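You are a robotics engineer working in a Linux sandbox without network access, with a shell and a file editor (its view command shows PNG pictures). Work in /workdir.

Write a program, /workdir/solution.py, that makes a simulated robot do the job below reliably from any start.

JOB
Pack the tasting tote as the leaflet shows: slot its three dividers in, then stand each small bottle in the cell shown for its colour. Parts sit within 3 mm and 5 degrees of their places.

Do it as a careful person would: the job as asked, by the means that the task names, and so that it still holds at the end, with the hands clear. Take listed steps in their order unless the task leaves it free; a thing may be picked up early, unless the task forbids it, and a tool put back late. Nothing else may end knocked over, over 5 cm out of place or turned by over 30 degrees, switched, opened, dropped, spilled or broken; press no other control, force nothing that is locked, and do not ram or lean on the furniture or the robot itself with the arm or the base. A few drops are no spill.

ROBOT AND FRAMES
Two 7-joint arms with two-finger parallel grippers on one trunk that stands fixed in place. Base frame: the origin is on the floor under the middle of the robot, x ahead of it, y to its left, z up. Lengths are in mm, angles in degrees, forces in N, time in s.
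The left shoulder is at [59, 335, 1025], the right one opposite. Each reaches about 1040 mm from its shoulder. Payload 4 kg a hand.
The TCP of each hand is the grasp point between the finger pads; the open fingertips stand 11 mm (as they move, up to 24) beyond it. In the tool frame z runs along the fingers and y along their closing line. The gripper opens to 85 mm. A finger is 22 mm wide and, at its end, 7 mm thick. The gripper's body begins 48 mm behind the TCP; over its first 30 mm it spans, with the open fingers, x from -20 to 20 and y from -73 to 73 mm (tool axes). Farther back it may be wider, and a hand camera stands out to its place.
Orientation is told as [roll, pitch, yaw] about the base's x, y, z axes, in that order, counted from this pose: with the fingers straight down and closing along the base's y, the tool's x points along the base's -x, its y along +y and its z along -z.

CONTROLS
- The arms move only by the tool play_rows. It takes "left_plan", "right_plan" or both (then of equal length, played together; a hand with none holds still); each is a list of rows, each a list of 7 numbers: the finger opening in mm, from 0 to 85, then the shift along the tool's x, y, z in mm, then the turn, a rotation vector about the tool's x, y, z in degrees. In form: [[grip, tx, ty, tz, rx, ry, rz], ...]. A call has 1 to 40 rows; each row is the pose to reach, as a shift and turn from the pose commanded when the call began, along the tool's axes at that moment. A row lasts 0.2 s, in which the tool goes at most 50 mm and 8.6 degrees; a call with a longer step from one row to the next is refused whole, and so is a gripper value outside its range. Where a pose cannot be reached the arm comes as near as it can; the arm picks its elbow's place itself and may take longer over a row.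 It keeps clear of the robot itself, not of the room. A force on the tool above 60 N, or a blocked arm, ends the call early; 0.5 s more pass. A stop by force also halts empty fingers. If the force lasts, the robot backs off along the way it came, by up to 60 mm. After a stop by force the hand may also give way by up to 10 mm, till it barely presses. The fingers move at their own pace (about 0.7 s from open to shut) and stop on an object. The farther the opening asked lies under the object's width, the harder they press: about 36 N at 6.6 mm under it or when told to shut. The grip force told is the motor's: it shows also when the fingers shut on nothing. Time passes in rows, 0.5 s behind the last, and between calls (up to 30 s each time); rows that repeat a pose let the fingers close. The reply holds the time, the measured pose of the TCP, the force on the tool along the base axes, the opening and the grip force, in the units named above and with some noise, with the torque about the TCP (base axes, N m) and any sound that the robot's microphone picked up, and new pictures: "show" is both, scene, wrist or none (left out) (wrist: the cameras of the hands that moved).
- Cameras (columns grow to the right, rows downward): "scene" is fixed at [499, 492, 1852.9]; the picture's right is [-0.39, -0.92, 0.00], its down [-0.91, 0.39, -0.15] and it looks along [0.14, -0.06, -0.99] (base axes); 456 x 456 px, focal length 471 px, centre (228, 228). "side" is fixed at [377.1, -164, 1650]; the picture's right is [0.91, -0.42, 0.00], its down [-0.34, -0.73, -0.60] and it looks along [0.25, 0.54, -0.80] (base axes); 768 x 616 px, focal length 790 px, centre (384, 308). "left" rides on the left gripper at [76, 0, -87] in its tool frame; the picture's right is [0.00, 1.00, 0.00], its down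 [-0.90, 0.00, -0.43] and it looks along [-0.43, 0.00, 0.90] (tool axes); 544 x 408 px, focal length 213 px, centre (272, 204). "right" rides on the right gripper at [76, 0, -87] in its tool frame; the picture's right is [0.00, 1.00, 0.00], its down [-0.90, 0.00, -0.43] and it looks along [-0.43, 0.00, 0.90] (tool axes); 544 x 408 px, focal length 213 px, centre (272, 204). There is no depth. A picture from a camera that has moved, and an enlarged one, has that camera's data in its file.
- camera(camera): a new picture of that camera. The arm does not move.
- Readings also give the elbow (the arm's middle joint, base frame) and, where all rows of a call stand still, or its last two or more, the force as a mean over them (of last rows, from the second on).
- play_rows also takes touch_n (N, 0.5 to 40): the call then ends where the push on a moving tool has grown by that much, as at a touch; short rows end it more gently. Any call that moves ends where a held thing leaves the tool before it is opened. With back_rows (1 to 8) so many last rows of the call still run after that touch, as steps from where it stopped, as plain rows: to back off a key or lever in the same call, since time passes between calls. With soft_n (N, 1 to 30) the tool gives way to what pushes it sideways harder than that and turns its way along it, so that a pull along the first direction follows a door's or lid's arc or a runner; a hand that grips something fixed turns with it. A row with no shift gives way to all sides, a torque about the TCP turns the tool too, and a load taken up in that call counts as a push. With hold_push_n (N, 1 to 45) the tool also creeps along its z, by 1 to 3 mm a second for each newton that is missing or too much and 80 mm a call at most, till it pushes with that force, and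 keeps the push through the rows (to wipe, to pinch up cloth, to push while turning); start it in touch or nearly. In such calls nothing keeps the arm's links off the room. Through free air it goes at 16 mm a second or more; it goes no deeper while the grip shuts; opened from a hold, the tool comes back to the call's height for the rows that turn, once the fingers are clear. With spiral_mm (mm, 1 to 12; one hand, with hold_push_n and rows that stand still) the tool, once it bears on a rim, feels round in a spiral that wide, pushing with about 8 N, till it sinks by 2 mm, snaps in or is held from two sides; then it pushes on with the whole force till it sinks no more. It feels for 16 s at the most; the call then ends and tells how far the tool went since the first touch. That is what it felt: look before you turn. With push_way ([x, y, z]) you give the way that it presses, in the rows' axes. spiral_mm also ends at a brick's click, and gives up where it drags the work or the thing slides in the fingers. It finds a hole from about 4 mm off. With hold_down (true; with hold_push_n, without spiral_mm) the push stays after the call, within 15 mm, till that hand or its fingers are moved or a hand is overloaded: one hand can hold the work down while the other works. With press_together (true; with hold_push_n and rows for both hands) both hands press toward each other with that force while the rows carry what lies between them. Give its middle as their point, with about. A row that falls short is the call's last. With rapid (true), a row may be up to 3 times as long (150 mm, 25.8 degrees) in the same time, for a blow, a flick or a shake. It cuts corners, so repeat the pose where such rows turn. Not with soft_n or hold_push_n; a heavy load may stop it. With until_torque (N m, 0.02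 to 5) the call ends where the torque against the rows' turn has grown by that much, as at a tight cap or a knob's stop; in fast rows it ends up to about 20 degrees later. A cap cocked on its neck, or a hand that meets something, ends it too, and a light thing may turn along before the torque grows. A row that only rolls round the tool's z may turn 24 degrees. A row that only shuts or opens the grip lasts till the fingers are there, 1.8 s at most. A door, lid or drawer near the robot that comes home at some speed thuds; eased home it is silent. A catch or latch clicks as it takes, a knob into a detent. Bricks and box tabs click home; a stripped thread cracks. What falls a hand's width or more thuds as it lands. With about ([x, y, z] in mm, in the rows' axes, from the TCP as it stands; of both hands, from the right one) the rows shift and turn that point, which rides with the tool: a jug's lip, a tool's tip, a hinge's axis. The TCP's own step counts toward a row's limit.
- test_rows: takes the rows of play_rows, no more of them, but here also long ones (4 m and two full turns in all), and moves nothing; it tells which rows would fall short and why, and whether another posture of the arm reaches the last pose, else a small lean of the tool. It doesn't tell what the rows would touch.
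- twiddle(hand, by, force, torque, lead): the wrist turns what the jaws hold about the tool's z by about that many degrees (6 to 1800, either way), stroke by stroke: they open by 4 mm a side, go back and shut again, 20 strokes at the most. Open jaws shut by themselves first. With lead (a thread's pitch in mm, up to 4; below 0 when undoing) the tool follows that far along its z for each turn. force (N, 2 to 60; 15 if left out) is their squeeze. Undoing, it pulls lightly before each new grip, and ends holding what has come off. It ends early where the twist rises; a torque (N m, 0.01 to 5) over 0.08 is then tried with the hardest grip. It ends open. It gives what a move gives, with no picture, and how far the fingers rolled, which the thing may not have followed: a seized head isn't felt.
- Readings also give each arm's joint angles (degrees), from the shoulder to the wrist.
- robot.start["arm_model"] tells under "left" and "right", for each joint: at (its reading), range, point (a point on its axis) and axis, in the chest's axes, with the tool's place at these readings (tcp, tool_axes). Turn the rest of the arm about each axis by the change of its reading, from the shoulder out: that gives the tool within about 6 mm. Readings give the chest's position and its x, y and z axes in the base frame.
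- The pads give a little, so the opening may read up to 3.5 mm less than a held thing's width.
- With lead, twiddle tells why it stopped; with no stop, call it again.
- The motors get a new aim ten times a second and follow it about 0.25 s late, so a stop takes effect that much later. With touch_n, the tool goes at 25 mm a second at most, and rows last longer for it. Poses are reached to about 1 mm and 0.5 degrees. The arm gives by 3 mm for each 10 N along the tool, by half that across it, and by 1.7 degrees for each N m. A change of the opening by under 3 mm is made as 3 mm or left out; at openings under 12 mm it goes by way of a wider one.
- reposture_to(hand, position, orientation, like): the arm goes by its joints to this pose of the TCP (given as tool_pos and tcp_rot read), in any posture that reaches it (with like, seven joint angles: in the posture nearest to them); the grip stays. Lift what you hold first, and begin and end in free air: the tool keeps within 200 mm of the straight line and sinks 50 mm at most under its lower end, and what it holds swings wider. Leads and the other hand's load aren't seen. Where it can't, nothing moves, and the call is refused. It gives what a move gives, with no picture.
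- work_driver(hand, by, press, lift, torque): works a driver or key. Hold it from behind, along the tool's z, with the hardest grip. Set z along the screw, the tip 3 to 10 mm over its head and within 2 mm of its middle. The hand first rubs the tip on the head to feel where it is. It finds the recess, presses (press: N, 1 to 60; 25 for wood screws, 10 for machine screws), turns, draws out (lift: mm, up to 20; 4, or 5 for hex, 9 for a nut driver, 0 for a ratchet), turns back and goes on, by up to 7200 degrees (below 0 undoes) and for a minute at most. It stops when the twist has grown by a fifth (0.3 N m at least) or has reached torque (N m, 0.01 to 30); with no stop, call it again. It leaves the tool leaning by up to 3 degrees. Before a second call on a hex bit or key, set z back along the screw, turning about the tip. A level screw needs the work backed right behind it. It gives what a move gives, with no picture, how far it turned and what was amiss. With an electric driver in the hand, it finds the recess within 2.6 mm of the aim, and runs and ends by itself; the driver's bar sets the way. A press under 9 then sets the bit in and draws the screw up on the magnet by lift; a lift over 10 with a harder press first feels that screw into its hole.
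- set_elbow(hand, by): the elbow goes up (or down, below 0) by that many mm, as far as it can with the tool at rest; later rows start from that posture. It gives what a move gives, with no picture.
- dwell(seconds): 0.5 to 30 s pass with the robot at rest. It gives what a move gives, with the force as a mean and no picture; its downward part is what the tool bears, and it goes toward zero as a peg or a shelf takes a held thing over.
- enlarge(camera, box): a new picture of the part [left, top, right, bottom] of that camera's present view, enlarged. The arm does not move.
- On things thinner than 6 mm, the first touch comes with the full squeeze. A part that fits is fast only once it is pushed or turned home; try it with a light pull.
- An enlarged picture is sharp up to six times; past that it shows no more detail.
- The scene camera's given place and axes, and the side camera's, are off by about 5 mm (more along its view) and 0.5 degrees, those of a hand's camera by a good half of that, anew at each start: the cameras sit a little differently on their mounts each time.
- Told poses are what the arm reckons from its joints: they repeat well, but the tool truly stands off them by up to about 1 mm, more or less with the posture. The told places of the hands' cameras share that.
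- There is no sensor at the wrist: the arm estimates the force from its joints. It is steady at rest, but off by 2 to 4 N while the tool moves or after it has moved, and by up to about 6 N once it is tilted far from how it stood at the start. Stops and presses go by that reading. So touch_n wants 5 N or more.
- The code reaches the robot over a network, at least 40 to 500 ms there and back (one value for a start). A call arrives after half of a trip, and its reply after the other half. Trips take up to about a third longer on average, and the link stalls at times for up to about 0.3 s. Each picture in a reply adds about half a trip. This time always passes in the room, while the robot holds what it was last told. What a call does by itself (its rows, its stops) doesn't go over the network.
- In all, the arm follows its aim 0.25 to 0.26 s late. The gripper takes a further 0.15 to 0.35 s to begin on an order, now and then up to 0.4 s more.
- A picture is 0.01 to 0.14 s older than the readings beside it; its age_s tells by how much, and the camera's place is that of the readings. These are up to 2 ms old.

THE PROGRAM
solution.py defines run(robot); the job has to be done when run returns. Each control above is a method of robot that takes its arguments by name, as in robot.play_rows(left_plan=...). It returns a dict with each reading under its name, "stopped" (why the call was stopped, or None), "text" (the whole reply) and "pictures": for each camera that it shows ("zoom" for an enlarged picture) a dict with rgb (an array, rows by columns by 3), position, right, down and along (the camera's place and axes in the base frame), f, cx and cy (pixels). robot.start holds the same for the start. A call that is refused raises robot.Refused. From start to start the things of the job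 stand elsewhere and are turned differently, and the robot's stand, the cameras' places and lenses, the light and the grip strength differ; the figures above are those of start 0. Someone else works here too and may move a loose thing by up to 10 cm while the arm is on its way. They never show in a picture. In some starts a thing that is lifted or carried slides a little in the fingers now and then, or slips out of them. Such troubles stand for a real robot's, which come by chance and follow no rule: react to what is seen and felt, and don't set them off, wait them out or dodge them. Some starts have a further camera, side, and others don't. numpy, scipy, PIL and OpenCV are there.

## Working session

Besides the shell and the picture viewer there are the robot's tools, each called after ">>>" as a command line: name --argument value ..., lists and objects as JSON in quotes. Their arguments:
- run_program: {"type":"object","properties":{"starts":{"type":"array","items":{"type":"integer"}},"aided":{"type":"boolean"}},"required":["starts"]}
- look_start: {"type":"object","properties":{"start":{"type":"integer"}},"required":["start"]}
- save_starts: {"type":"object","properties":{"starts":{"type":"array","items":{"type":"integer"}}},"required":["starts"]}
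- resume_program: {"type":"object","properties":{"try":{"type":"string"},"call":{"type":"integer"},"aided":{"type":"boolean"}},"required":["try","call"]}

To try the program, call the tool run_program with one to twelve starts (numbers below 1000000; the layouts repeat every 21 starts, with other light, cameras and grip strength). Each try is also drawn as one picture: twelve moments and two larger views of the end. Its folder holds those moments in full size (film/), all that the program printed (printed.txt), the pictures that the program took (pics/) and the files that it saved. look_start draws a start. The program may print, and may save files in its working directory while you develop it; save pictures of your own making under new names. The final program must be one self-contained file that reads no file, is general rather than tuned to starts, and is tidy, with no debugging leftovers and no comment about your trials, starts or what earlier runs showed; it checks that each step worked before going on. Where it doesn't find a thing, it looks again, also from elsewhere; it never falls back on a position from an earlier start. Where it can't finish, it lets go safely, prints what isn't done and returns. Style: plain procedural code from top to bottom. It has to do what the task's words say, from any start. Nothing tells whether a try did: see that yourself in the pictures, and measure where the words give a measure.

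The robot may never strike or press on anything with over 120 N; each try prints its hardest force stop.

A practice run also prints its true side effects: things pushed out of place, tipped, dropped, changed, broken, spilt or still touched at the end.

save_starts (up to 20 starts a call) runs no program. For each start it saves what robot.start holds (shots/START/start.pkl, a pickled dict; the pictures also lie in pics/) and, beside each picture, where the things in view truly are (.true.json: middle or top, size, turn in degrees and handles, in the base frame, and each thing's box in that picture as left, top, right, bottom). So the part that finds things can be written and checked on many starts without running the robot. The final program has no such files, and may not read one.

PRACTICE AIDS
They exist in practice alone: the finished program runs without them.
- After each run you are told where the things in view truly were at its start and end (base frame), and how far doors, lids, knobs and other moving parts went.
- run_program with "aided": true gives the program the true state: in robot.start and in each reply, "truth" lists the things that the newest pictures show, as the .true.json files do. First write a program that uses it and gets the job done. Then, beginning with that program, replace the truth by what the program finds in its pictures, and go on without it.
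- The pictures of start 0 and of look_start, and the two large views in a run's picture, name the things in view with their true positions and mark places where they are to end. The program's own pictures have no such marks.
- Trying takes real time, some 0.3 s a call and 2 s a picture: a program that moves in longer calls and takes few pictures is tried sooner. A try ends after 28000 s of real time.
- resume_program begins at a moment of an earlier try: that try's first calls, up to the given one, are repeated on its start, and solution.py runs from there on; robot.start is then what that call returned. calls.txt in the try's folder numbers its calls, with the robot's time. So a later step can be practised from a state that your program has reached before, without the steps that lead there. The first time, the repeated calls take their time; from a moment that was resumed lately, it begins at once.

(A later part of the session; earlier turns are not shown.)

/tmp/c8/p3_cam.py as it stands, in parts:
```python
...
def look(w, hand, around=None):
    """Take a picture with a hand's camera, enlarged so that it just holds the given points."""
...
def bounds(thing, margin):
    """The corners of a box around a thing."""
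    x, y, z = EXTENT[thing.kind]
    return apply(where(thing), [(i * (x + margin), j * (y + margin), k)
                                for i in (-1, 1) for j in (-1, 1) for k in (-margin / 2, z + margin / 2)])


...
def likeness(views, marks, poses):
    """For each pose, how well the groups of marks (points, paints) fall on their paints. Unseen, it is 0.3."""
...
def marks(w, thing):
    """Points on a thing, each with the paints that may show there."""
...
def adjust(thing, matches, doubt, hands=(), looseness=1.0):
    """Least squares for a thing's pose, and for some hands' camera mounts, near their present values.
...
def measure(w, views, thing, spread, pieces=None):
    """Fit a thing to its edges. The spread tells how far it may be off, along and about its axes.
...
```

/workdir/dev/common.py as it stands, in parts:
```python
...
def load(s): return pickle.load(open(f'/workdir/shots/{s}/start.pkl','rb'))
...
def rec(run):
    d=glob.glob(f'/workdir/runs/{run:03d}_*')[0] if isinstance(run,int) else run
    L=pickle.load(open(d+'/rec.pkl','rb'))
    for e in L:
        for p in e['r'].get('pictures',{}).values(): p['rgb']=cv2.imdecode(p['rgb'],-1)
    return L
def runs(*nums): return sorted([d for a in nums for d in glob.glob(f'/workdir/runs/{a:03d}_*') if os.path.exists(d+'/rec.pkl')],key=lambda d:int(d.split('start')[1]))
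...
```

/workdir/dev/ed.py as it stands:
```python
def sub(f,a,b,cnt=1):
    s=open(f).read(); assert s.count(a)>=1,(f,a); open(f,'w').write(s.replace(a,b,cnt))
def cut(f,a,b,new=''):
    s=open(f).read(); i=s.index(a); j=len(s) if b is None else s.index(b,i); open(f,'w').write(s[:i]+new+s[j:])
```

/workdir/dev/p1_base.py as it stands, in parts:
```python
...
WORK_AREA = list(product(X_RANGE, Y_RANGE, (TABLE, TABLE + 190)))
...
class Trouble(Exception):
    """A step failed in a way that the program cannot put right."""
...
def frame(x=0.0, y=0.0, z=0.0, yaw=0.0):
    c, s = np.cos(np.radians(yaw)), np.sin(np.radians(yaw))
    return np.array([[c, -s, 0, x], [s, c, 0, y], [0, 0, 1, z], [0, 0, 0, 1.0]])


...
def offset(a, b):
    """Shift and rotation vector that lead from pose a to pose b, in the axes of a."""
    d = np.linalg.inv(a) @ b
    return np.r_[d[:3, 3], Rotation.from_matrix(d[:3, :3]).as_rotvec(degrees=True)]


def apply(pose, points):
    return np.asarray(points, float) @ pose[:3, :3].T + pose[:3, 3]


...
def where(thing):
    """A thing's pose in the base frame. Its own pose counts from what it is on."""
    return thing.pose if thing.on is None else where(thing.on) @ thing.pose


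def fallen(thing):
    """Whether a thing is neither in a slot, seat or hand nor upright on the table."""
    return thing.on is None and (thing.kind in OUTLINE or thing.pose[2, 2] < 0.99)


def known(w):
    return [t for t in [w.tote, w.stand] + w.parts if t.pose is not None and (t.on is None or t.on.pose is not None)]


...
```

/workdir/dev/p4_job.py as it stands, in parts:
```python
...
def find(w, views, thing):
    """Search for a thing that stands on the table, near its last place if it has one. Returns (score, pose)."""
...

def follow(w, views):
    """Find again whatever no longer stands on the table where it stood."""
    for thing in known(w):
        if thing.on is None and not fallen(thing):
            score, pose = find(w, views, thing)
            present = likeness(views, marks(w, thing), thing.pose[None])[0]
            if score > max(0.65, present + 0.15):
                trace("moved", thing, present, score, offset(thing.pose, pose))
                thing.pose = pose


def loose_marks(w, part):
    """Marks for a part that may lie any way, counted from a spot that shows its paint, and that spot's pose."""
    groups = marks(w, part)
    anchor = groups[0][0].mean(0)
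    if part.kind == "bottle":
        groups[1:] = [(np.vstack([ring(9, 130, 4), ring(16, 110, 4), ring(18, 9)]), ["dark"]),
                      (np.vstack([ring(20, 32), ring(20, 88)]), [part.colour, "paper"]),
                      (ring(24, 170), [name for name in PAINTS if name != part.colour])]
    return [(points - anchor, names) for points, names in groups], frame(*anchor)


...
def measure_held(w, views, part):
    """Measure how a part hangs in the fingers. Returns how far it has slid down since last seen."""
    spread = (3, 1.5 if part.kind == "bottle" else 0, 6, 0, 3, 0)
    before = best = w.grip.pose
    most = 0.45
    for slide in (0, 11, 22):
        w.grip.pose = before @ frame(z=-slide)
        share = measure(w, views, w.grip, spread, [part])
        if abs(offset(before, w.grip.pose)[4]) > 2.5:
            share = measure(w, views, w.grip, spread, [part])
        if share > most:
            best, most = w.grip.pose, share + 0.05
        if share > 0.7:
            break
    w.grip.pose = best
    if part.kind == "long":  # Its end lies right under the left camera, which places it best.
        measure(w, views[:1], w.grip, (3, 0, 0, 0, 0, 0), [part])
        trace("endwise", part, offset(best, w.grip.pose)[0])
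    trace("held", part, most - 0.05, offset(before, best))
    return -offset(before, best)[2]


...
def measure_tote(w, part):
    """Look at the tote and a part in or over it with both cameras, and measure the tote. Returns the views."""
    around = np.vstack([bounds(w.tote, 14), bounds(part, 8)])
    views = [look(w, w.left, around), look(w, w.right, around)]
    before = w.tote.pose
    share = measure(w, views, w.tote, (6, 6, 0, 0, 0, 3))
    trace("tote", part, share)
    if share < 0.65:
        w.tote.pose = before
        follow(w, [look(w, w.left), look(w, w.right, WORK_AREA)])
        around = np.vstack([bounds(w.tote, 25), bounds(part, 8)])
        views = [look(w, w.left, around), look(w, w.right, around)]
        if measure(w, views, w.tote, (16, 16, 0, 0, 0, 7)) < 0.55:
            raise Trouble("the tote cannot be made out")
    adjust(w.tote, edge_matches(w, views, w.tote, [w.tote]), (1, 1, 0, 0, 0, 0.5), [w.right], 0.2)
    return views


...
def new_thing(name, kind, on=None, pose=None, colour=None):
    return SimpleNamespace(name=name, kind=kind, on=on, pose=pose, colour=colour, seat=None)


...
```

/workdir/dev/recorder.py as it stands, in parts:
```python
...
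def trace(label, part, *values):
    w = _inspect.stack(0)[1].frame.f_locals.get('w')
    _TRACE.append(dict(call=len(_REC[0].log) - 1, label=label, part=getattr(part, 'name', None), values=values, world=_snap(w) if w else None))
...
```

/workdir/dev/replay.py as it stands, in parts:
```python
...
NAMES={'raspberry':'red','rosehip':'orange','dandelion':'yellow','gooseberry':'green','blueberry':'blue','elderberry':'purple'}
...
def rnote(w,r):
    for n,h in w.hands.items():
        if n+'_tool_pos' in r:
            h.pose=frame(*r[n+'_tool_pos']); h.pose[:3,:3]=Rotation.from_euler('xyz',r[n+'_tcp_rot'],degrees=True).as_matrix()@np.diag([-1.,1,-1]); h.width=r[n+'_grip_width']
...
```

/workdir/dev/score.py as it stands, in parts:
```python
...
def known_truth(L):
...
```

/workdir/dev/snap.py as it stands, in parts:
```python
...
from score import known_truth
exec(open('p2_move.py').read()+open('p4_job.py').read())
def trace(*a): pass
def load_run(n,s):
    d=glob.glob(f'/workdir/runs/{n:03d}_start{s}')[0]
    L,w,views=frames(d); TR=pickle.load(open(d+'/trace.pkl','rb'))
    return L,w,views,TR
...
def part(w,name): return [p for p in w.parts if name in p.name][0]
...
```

View /tmp/ov.png

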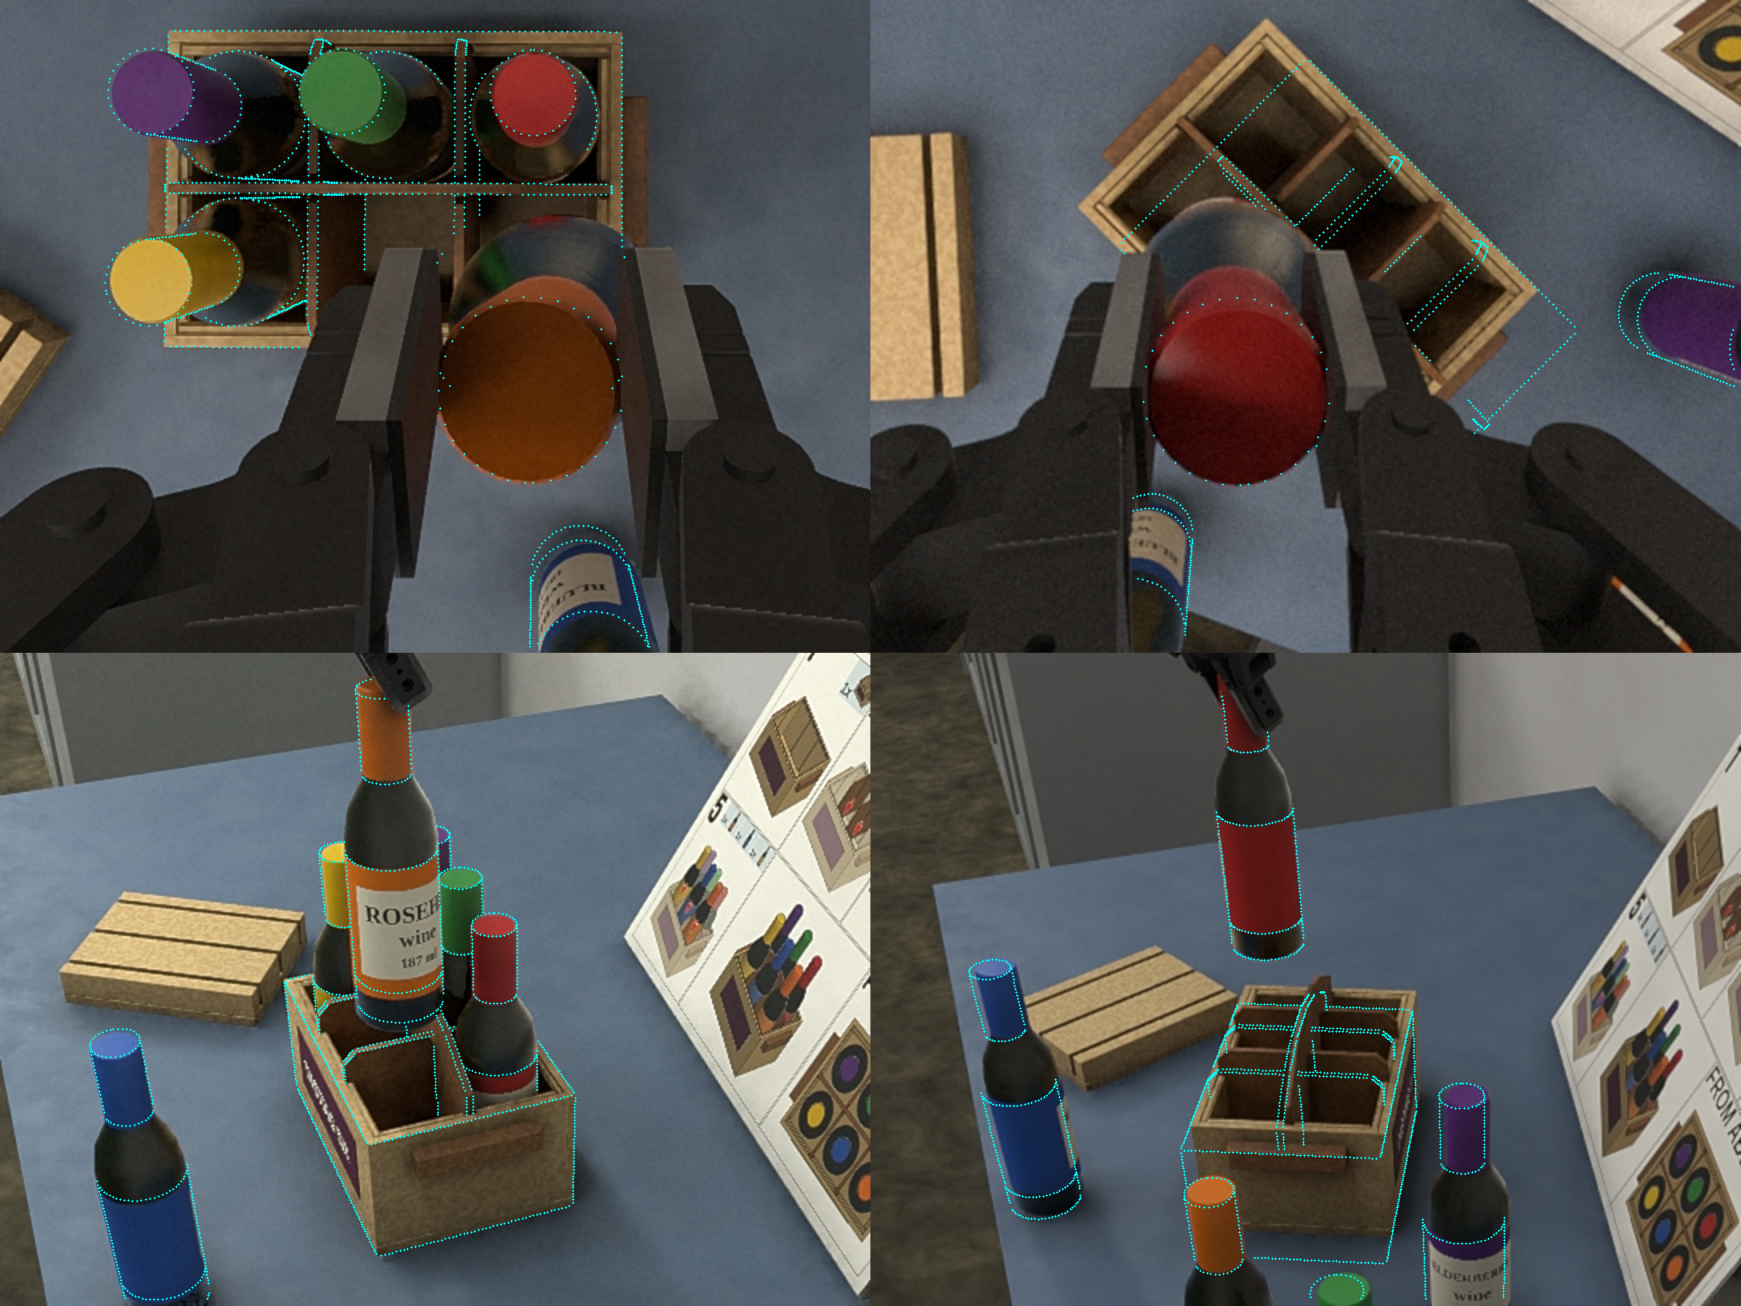

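```bash
cd /workdir/dev; cat > t22.py <<'E'
from replay import *
from score import known_truth
for d in runs(*map(int,sys.argv[1:])):
    try: TR=pickle.load(open(d+'/trace.pkl','rb'))
    except Exception: continue
    L=pickle.load(open(d+'/rec.pkl','rb')); K=known_truth(L)
    if not K[-1]: continue
    last={t['part']:t for t in TR if t['label']=='seated' and 'bottle' in t['part']}
    out=[]
    for nm,t in last.items():
        E=[]
        for T in (K[t['call']],K[-1]):
            tt=[x for x in T if 'tote' in x['name']][0]
            x=[x for x in T if NAMES.get((x['name']+' x').split()[1])==nm.split()[0]][0]
            E.append((np.array(x['centre'])-tt['centre'])[:2])
        if np.abs(E[1]-E[0]).max()>0: out.append((nm[:3],(E[1]-E[0]).tolist()))
    if out: print(d[-11:],out)
E
python t22.py 16 18 26 27 28 30
```

```text
018_start59 [('red', [-2.0, -3.0])]
018_start63 [('pur', [1.0, 0.0]), ('red', [0.0, 1.0])]
026_start70 [('yel', [0.0, -1.0]), ('blu', [0.0, -1.0])]
026_start71 [('pur', [1.0, 0.0]), ('gre', [1.0, 0.0]), ('red', [1.0, -1.0])]
026_start73 [('pur', [0.0, -1.0]), ('gre', [0.0, -1.0]), ('red', [0.0, -1.0]), ('yel', [0.0, -1.0])]
026_start76 [('pur', [0.0, -1.0])]
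028_start88 [('pur', [0.0, 1.0]), ('gre', [0.0, 1.0]), ('red', [0.0, 1.0])]
028_start92 [('pur', [0.0, -1.0]), ('gre', [0.0, -1.0])]
030_start94 [('blu', [-1.0, 0.0])]
```

```bash
cd /workdir/dev; cat > /tmp/e.py <<'E'
import sys; sys.path.insert(0,'/workdir/dev')
from ed import *
f='p4_job.py'
cut(f,'def follow(w, views):','def loose_marks(','''def measure_widely(w, views, thing):
    """Fit the tote or the stand to its edges from a rough place. Returns the share of them that are found."""
    pieces = [thing] + [part for part in w.parts if part.on is thing]
    measure(w, views, thing, (36, 36, 0, 0, 0, 9), pieces)
    return measure(w, views, thing, (8, 8, 0, 0, 0, 3), pieces)


def follow(w, views):
    """Find again whatever no longer stands on the table where it stood."""
    for thing in known(w):
        if thing.on is None and not fallen(thing):
            score, pose = find(w, views, thing)
            before, present = thing.pose, likeness(views, marks(w, thing), thing.pose[None])[0]
            if score > max(0.65, present + (0.15 if thing.kind == "bottle" else 0.05)):
                thing.pose = pose
                if thing.kind != "bottle" and measure_widely(w, views, thing) < 0.5:
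                    thing.pose = pose if score > present + 0.15 else before
                trace("moved", thing, present, score, offset(before, thing.pose))


''')
cut(f,'''    spread = (3, 1.5 if part.kind''','''    if part.kind == "long":''','''    tries = [(0, 0), (0, 6), (11, 6), (22, 6)] if part.kind == "bottle" else [(0, 0), (11, 0), (22, 0)]
    before = best = w.grip.pose
    most = 0.45
    for slide, roll in tries:
        spread = (3, 1.5 if part.kind == "bottle" else 0, 6, roll, 3, 0)
        w.grip.pose = before @ frame(z=-slide)
        share = measure(w, views, w.grip, spread, [part])
        if np.linalg.norm(offset(before, w.grip.pose)[3:]) > 2.5:
            share = measure(w, views, w.grip, spread, [part])
        if share > most:
            best, most = w.grip.pose, share + 0.05
        if share > 0.7:
            break
    w.grip.pose = best
''')
cut(f,'''    if share < 0.65:
        w.tote.pose = before''','''    adjust(w.tote, edge''','''    if share < 0.72:
        w.tote.pose = before
        follow(w, [look(w, w.left), look(w, w.right, WORK_AREA)])
        around = np.vstack([bounds(w.tote, 45), bounds(part, 8)])
        views = [look(w, w.left, around), look(w, w.right, around)]
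        measure_widely(w, views, w.tote)
        if measure(w, views, w.tote, (2, 2, 0, 0, 0, 1)) < 0.65:
            raise Trouble("the tote cannot be made out")
''')
E
python /tmp/e.py; cat > at.py <<'E'
from snap import *
def world_at(L,w,TR,call,first=False):
    ts=[t for t in TR if t['call']<=call and t['world']]
    t=ts[-1] if not first else ([t for t in ts if t['call']<call])[-1]
    def pose_at(c):
        for j in range(c,-1,-1):
            if 'left_tool_pos' in L[j]['r']: rnote(w,L[j]['r']); return
    pose_at(t['call']); s=t['world']; w.parts=[]
    for (name,k),(pose,on,seat) in s['things'].items():
        if name=='tote': w.tote=new_thing(name,'tote',pose=pose); continue
        if name=='divider stand': w.stand=new_thing(name,'stand',pose=pose); continue
        kind='bottle' if 'bottle' in name else name.split()[0]
        p=new_thing(name,kind,colour=name.split()[0] if kind=='bottle' else None); p.seat=seat
        if on=='grip':
            x,_,z=apply(np.linalg.inv(pose),w.left.pose[:3,3]); p.on=w.grip; p.pose=frame(-x,0,-z); w.grip.pose=np.linalg.inv(w.left.pose)@pose@frame(x,0,z)
        else:
            p.on={'tote':w.tote,'divider stand':w.stand}.get(on); p.pose=pose if p.on is None else np.linalg.inv(p.on.pose)@pose
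        w.parts.append(p)
    w.left.mount,w.right.mount=s['mounts']; w.left.gain,w.right.gain=s['gains']
    pose_at(call)
E
cat > t23.py <<'E'
from at import *
np.set_printoptions(suppress=True,precision=1)
L,w,views,TR=load_run(31,105); K=known_truth(L)
world_at(L,w,TR,224,True); p=part(w,'orange')
vs=[v for v in views if v.i<=224][-2:]; t0=time.time()
print(measure_held(w,vs,p),time.time()-t0,apply(where(p),(0,0,92.3)),np.degrees(np.arccos(where(p)[2,2])),[(t['centre'],t['tilt']) for t in K[224] if 'rosehip' in t['name']])
E
python t23.py; cat > t24.py <<'E'
"""perturb tote/stand belief, then follow with the approach views"""
from at import *
np.set_printoptions(suppress=True,precision=1)
rng=np.random.default_rng(0); res={'tote':[],'stand':[]}
for s in map(int,sys.argv[2:]):
    L,w,views,TR=load_run(int(sys.argv[1]),s); K=known_truth(L)
    pairs=[(a,b) for a,b in zip(views,views[1:]) if 'approach' in a.tag[:20] and 'approach' in b.tag[:25] and b.i==a.i+1]
    out=[]
    for k,(a,b) in enumerate(pairs):
        world_at(L,w,TR,b.i)
        for thing in (w.tote,w.stand)[:2 if k<3 else 1]:
            true=thing.pose; d=rng.uniform(10,100); an=rng.uniform(0,6.3)
            thing.pose=frame(d*np.cos(an),d*np.sin(an))@true@frame(yaw=rng.uniform(-25,25)*d/100)
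            kn=known; known=lambda w:[thing] if sys._getframe(1).f_code.co_name=='follow' else kn(w)
            t0=time.time(); follow(w,[a,b]); known=kn
            e=offset(true,thing.pose); thing.pose=true
            res[thing.kind].append(np.linalg.norm(e[:2])+abs(e[5])); out.append('%s%d:%.0f>%.0f'%(thing.kind[0],k,d,res[thing.kind][-1]))
    print(s,*out,'%.1fs'%(time.time()-t0),flush=True)
for k,v in res.items(): print(k,len(v),(np.array(v)>8).sum())
E
export OMP_NUM_THREADS=1; (python t24.py 30 82 86 94 95 96 97 > /tmp/o1.txt &) ; python t24.py 30 98 99 100 101 102 103; sleep 15; cat /tmp/o1.txt
```

```text
26.174396960903362 0.6003279685974121 [703.9 314.6 962.2] 5.941147968826764 [([704.0, 316.0, 962.0], 6)]
98 t0:67>0 s0:11>0 t1:65>1 s1:94>0 t2:87>1 s2:26>0 t3:37>46 t4:21>1 t5:65>1 t6:98>1 t7:72>1 t8:75>82 0.6s
99 t0:54>1 s0:42>0 t1:63>1 s1:90>1 t2:18>1 s2:32>0 t3:40>1 t4:82>2 t5:46>1 t6:62>1 t7:28>1 t8:19>24 0.5s
100 t0:50>0 s0:48>0 t1:95>0 s1:55>0 t2:47>1 s2:94>0 t3:93>1 t4:88>108 t5:23>0 t6:84>1 t7:82>0 t8:59>2 1.5s
101 t0:14>1 s0:13>0 t1:78>0 s1:16>0 t2:41>1 s2:61>3 t3:90>107 t4:36>1 t5:83>0 t6:47>50 t7:96>1 t8:63>75 0.5s
102 t0:47>1 s0:84>0 t1:11>0 s1:69>0 t2:95>1 s2:15>0 t3:54>61 t4:38>45 t5:89>96 t6:100>115 t7:89>0 t8:96>108 0.5s
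103 t0:87>1 s0:70>0 t1:46>1 s1:62>0 t2:57>1 s2:61>0 t3:98>107 t4:27>1 t5:62>1 t6:17>0 t7:26>32 t8:75>0 2.3s
tote 54 14
stand 18 0
82 t0:67>1 s0:11>0 t1:65>1 s1:94>0 t2:87>1 s2:26>1 t3:37>103 t4:21>1 t5:65>1 t6:98>1 t7:72>85 t8:75>1 2.2s
86 t0:54>1 s0:42>0 t1:63>2 s1:90>0 t2:18>20 s2:32>0 t3:40>1 t4:82>1 t5:46>1 t6:62>1 t7:28>1 t8:19>1 1.5s
94 t0:50>1 s0:48>0 t1:95>3 s1:55>1 t2:47>3 s2:94>3 t3:93>116 t4:88>108 t5:23>1 t6:84>1 t7:82>1 t8:59>71 0.5s
95 t0:14>0 s0:13>0 t1:78>1 s1:16>0 t2:41>1 s2:61>1 t3:90>107 t4:36>1 t5:83>1 t6:47>1 t7:96>1 t8:63>75 0.6s
96 t0:47>2 s0:84>0 t1:11>2 s1:69>0 t2:95>2 s2:15>0 t3:54>2 t4:38>46 t5:89>96 t6:100>1 t7:89>1 t8:96>1 2.1s
97 t0:87>1 s0:70>0 t1:46>1 s1:62>0 t2:57>100 s2:61>0 t3:98>0 t4:27>1 t5:62>1 t6:17>19 t7:26>1 t8:75>0 1.9s
tote 54 12
stand 18 0
```

```bash
cd /workdir; ls; wc -l dev/p*.py dev/recorder.py; cat dev/build.sh; cat dev/p1_base.py
```

```text
dev
pics
runs
shots
solution.py
start0
  265 dev/p1_base.py
  250 dev/p2_move.py
  357 dev/p3_cam.py
  555 dev/p4_job.py
   33 dev/p5_drop.py
   33 dev/p5_extra.py
   41 dev/recorder.py
 1534 total
cd /workdir/dev
(cat p1_base.py; echo; cat p2_move.py p3_cam.py p4_job.py; [ -f p5_extra.py ] && [ "$1" = x ] && cat p5_extra.py; cat recorder.py) > ../solution.py
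python -m pyflakes ../solution.py 2>/dev/null; python -c "import ast;ast.parse(open('/workdir/solution.py').read())"; wc -l ../solution.py
"""Pack the tasting tote: three dividers into their grooves, then six bottles into their cells.

The left hand does the work. The right hand stands aside, and its camera shows how each part
hangs in the left fingers. Lengths are in mm and angles in degrees. A pose is a 4 x 4 matrix.
"""
from itertools import product
from types import SimpleNamespace

import cv2
import numpy as np
from scipy.ndimage import gaussian_filter1d, maximum_filter1d, uniform_filter1d
from scipy.spatial.transform import Rotation

# The parts, each in its own frame: origin in the middle of its underside, z up.
# The tote's long side runs along x, and its label faces -y.
TOTE_X, TOTE_Y, TOTE_Z, TOTE_WALL, TOTE_FLOOR = 93.5, 65.0, 88.0, 10.0, 8.0
PITCH = 57.0
STAND_FLOOR, STAND_PITCH = 8.0, 45.0
OUTLINE = {
    "short": [(-59.5, 0), (59.5, 0), (59.5, 92), (51.5, 100), (-51.5, 100), (-59.5, 92)],
    "long": [(-88, 0), (88, 0), (88, 95), (51, 115), (20, 122), (-20, 122), (-51, 115), (-88, 95)],
}
SLOTS = {"short": [(0, 50, 94)], "long": [(-PITCH / 2, 10, 51), (PITCH / 2, 10, 51)]}
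BODY_R, CAP_R = 24.6, 12.8
EXTENT = {"tote": (TOTE_X + 12, TOTE_Y, TOTE_Z), "stand": (75.0, 59.5, 28.0), "short": (59.5, 2.0, 100.0),
          "long": (88.0, 2.0, 122.0), "bottle": (BODY_R, BODY_R, 185.0)}

# The table's height, and the part of it that is searched.
TABLE, X_RANGE, Y_RANGE = 740.0, (480, 980), (-160, 900)
WORK_AREA = list(product(X_RANGE, Y_RANGE, (TABLE, TABLE + 190)))

# What things look like in shade and light, once a picture is balanced on the table's colour.
MATERIAL = {"tote": "wood", "stand": "wood", "short": "board", "long": "board", "bottle": "glass"}
COLOURS = ("red", "orange", "yellow", "green", "blue", "purple")
PAINTS = {
    "table": [(92, 106, 116), (60, 69, 75)],
    "wood": [(127, 105, 70), (180, 152, 108), (72, 56, 32)],
    "board": [(65, 44, 25), (43, 27, 11), (108, 76, 50)],
    "dark": [(29, 31, 26), (10, 12, 6), (30, 27, 17), (52, 52, 48), (44, 23, 31)],
    "paper": [(205, 202, 188), (115, 112, 102)],
    "red": [(149, 54, 49), (118, 32, 28), (170, 100, 94)],
    "orange": [(137, 69, 17), (183, 114, 65), (166, 90, 34), (225, 155, 100)],
    "yellow": [(131, 105, 14), (185, 162, 75), (166, 137, 32), (218, 210, 130)],
    "green": [(92, 140, 88), (32, 69, 30), (62, 122, 60)],
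    "blue": [(80, 105, 155), (22, 40, 72), (45, 77, 135), (130, 148, 195)],
    "purple": [(75, 42, 90), (45, 25, 54), (105, 78, 118)],
}

# The robot.
SHOULDER = np.array([59.0, 335.0, 1025.0])
UPPER_ARM, FOREARM, WRIST = 421.0, 314.5, 309.4
MAX_STRETCH, STEEPEST, MAX_BEND = 729.0, 80.0, 112.0
MOUNT_DOUBT = (2.5, 2.5, 3.5, 0.3, 0.3, 0.3)
OPENING = {"short": 14.0, "long": 18.0, "bottle": 40.0, "tote": 24.0}
DITHER = [(0, 0), (0, 0), (0, 1.2), (0, -1.2), (2, 0), (-2, 0), (2, 1.5), (-2, -1.5), (2, -1.5), (-2, 1.5),
          (3.5, 0), (-3.5, 0)]
SAFE_HEIGHT, HEADROOM = TABLE + 265, 25.0
READY = {"right": ([540, -350, 1300], [0, 75, -110], [-45, 24, -11, 71, -69, 103, 99]),
         "left": ([560, 600, 1150], [0, 20, 180], [-37, 23, -5, 62, -9, 79, 34])}
LOOKOUTS = [[(560, 600, 20), (560, 330, 22), (560, 60, 25)], [(650, 150, 35), (520, 400, 10), (600, 680, 30)]]


class Trouble(Exception):
    """A step failed in a way that the program cannot put right."""


# ---------------------------------------------------------------- geometry

def frame(x=0.0, y=0.0, z=0.0, yaw=0.0):
    c, s = np.cos(np.radians(yaw)), np.sin(np.radians(yaw))
    return np.array([[c, -s, 0, x], [s, c, 0, y], [0, 0, 1, z], [0, 0, 0, 1.0]])


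def nudge(d):
    """The pose of a shift d[:3] and a turn by the rotation vector d[3:], or one for each row of d."""
    d = np.asarray(d, float)
    pose = np.tile(np.eye(4), d.shape[:-1] + (1, 1))
    pose[..., :3, :3] = Rotation.from_rotvec(np.radians(d[..., 3:])).as_matrix()
    pose[..., :3, 3] = d[..., :3]
    return pose


def offset(a, b):
    """Shift and rotation vector that lead from pose a to pose b, in the axes of a."""
    d = np.linalg.inv(a) @ b
    return np.r_[d[:3, 3], Rotation.from_matrix(d[:3, :3]).as_rotvec(degrees=True)]


def apply(pose, points):
    return np.asarray(points, float) @ pose[:3, :3].T + pose[:3, 3]


def raised(pose, dz):
    return frame(z=dz) @ pose


def withdrawn(pose, distance):
    """The tool's pose, shifted upwards as steeply as the plane between its pads allows."""
    up = np.array([0, 0, 1.0]) - pose[2, 1] * pose[:3, 1]
    return frame(*(distance * up / max(np.linalg.norm(up), 1e-6))) @ pose


def heading(pose):
    """The compass direction of a pose's x axis."""
    return np.degrees(np.arctan2(pose[1, 0], pose[0, 0]))


def bearing(origin, point):
    return np.degrees(np.arctan2(point[1] - origin[1], point[0] - origin[0]))


def wrap(angle, period=360.0):
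    return (angle + period / 2) % period - period / 2


def blend(a, b, t):
    """The pose part way from a to b. It never turns through the back."""
    tilt_a, tilt_b = (np.linalg.inv(frame(*p[:3, 3], heading(p))) @ p for p in (a, b))
    level = frame(*(a[:3, 3] + t * (b[:3, 3] - a[:3, 3])), heading(a) + t * (heading(b) - heading(a)))
    return level @ tilt_a @ nudge(t * offset(tilt_a, tilt_b))


def hand_pose(point, azimuth, lean):
    """The fingers point down and lean towards the azimuth; the camera is on that side."""
    return frame(*point, azimuth) @ nudge([0, 0, 0, 0, -lean, 0]) @ np.diag([1.0, -1, -1, 1])


# ---------------------------------------------------------------- solids

def box(pose, centre, half):
    return np.linalg.inv(pose @ frame(*centre)), np.array(half, float), False


def drum(pose, radius, low, high):
    return (np.linalg.inv(pose @ frame(z=(low + high) / 2)),
            np.array([radius, radius, (high - low) / 2]), True)


def solids(kind, pose):
    if kind == "bottle":
        return [drum(pose, BODY_R, 0, 120), drum(pose, 19, 120, 133), drum(pose, CAP_R, 133, 185)]
    if kind == "short":
        return [box(pose, (0, 0, 50), (59.5, 2, 50))]
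    if kind == "long":
        return [box(pose, (0, 0, z / 2), (x, 2, z / 2)) for x, z in ((88, 99), (72, 110), (50, 122))]
    if kind == "stand":
        x, y, z = EXTENT[kind]
        return [box(pose, (0, 0, z / 2), (x, y, z / 2))]
    t, z = TOTE_WALL / 2, TOTE_Z / 2
    return ([box(pose, (0, s * (TOTE_Y - t), z), (TOTE_X, t, z)) for s in (-1, 1)]
            + [box(pose, (s * (TOTE_X - t), 0, z), (t, TOTE_Y, z)) for s in (-1, 1)]
            + [box(pose, (s * (TOTE_X + 6), 0, 66), (6, 42, 8)) for s in (-1, 1)])


def stand_slots():
    """The poses of the dividers in their stand, where they lean a little."""
    return [nudge([0, k * STAND_PITCH, STAND_FLOOR, -2, 0, 0]) for k in (-1, 0, 1)]


def where(thing):
    """A thing's pose in the base frame. Its own pose counts from what it is on."""
    return thing.pose if thing.on is None else where(thing.on) @ thing.pose


def fallen(thing):
    """Whether a thing is neither in a slot, seat or hand nor upright on the table."""
    return thing.on is None and (thing.kind in OUTLINE or thing.pose[2, 2] < 0.99)


def known(w):
    return [t for t in [w.tote, w.stand] + w.parts if t.pose is not None and (t.on is None or t.on.pose is not None)]


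def neighbours(w, thing):
    """All other things whose place is known, but for those that go with this one or are in the fingers."""
    return [t for t in known(w) if t is not thing and t.on is not thing and t.on is not w.grip]


def solids_of(things):
    return [solid for thing in things for solid in solids(thing.kind, where(thing))]


def surroundings(w, without=None):
    return solids_of(t for t in known(w) if t is not without)


def hand_balls(opening):
    """The gripper, its camera and the wrist as balls (x, y, z, radius) in the tool frame."""
    y = opening / 2
    knuckle = np.sqrt(57.5 ** 2 - (y - 5.7) ** 2) - 77.5
    balls = []
    for s in (-1, 1):
        for x in (-7.5, 0, 7.5):
            balls += [(x, s * (y + 3.5), knuckle + z, 3.7) for z in range(41, 6, -6)]
            balls += [(x, s * (y + 10), knuckle + z, 3.7) for z in range(34, 3, -6)]
        for t in np.linspace(0, 1, 6):
            balls += [(x, s * ((y + 7.5) * (1 - t) + 13.2 * t), knuckle * (1 - t) - 77.5 * t, 7)
                      for x in (-13, 0, 13)]
            balls += [(x, s * ((y + 27.5) * (1 - t) + 62 * t), (knuckle - 6.5) * (1 - t) - 72 * t, 7)
                      for x in (-7, 7)]
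        balls += [(0, s * (y + 17), knuckle - 3, 8), (0, s * 45, -82, 18), (0, s * 15, -68, 20),
                  (62, s * 22, -160, 28), (-48, s * 10, -88, 22)]
    balls += [(0, 0, -68, 20), (0, 0, -100, 40), (-48, 0, -112, 26), (84, 0, -102, 22), (55, 0, -112, 14)]
    balls += [(0, 0, z, 47) for z in range(-140, -321, -30)]
    return np.array(balls)


def part_balls(kind):
    """A part as balls in its own frame."""
    if kind == "bottle":
        ring = [(20 * np.cos(a), 20 * np.sin(a), 4, 4.6) for a in np.arange(12) * np.pi / 6]
        return np.array(ring + [(0, 0, z, BODY_R) for z in range(25, 116, 15)]
                        + [(0, 0, z, CAP_R) for z in (145, 160, 172)])
    half = OUTLINE[kind][1][0] - 2
    return np.array([(x, 0, z, 2.0) for x in np.linspace(-half, half, 11) for z in range(2, 100, 19)])


def placed(pose, balls):
    return np.c_[apply(pose, balls[:, :3]), balls[:, 3]]


def gaps(balls, solid):
    inverse, half, is_round = solid
    q = np.abs(apply(inverse, balls[:, :3]))
    q = np.c_[np.hypot(q[:, 0], q[:, 1]), q[:, 2]] - half[1:] if is_round else q - half
    return np.linalg.norm(np.maximum(q, 0), axis=1) + np.minimum(q.max(1), 0) - balls[:, 3]


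def clearance(balls, obstacles):
    """The least gap between the balls and the solids."""
    return min(gaps(balls, solid).min() for solid in obstacles)


def rise_needed(balls, obstacles):
    """How far each ball has to rise to pass well over the table and the solids beneath it."""
    floor = np.full(len(balls), TABLE)
    for solid in obstacles:
        pose = np.linalg.inv(solid[0])
        beneath = gaps(balls * (1, 1, 0, 1) + (0, 0, pose[2, 3], 0), solid) < 13
        floor[beneath] = np.maximum(floor[beneath], pose[2, 3] + np.abs(pose[2, :3]) @ solid[1])
    return floor + HEADROOM - balls[:, 2] + balls[:, 3]


def ranges(eye, rays, obstacles):
    """How many times its own length each ray goes from the eye before it meets a solid."""
    nearest = np.full(len(rays), 1e6)
    for inverse, half, is_round in obstacles:
        a, d = apply(inverse, eye), inverse[:3, :3] @ rays.T + 1e-9
        t0, t1 = (-half - a)[:, None] / d, (half - a)[:, None] / d
        enter, leave = np.maximum(np.minimum(t0, t1).max(0), 0), np.maximum(t0, t1).min(0)
        hit = enter < leave
        if is_round:
            enter = np.clip(-(a[:2] @ d[:2]) / (d[:2] ** 2).sum(0), enter, leave)
            hit &= np.hypot(*(a[:2, None] + enter * d[:2])) < half[0]
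        nearest[hit] = np.minimum(nearest, enter)[hit]
    return nearest


def hidden(eye, points, obstacles, balls):
    """Which of the points a solid or a ball hides from the eye."""
    length = np.linalg.norm(points - eye, axis=1)
    centres = balls[:, :3] - eye
    along = (points - eye) / length[:, None] @ centres.T
    crossed = ((centres ** 2).sum(1) - along ** 2 < balls[:, 3] ** 2) & (along > 0) & (along < length[:, None])
    return crossed.any(1) | (ranges(eye, points - eye, obstacles) < 1 - 1 / length)
```

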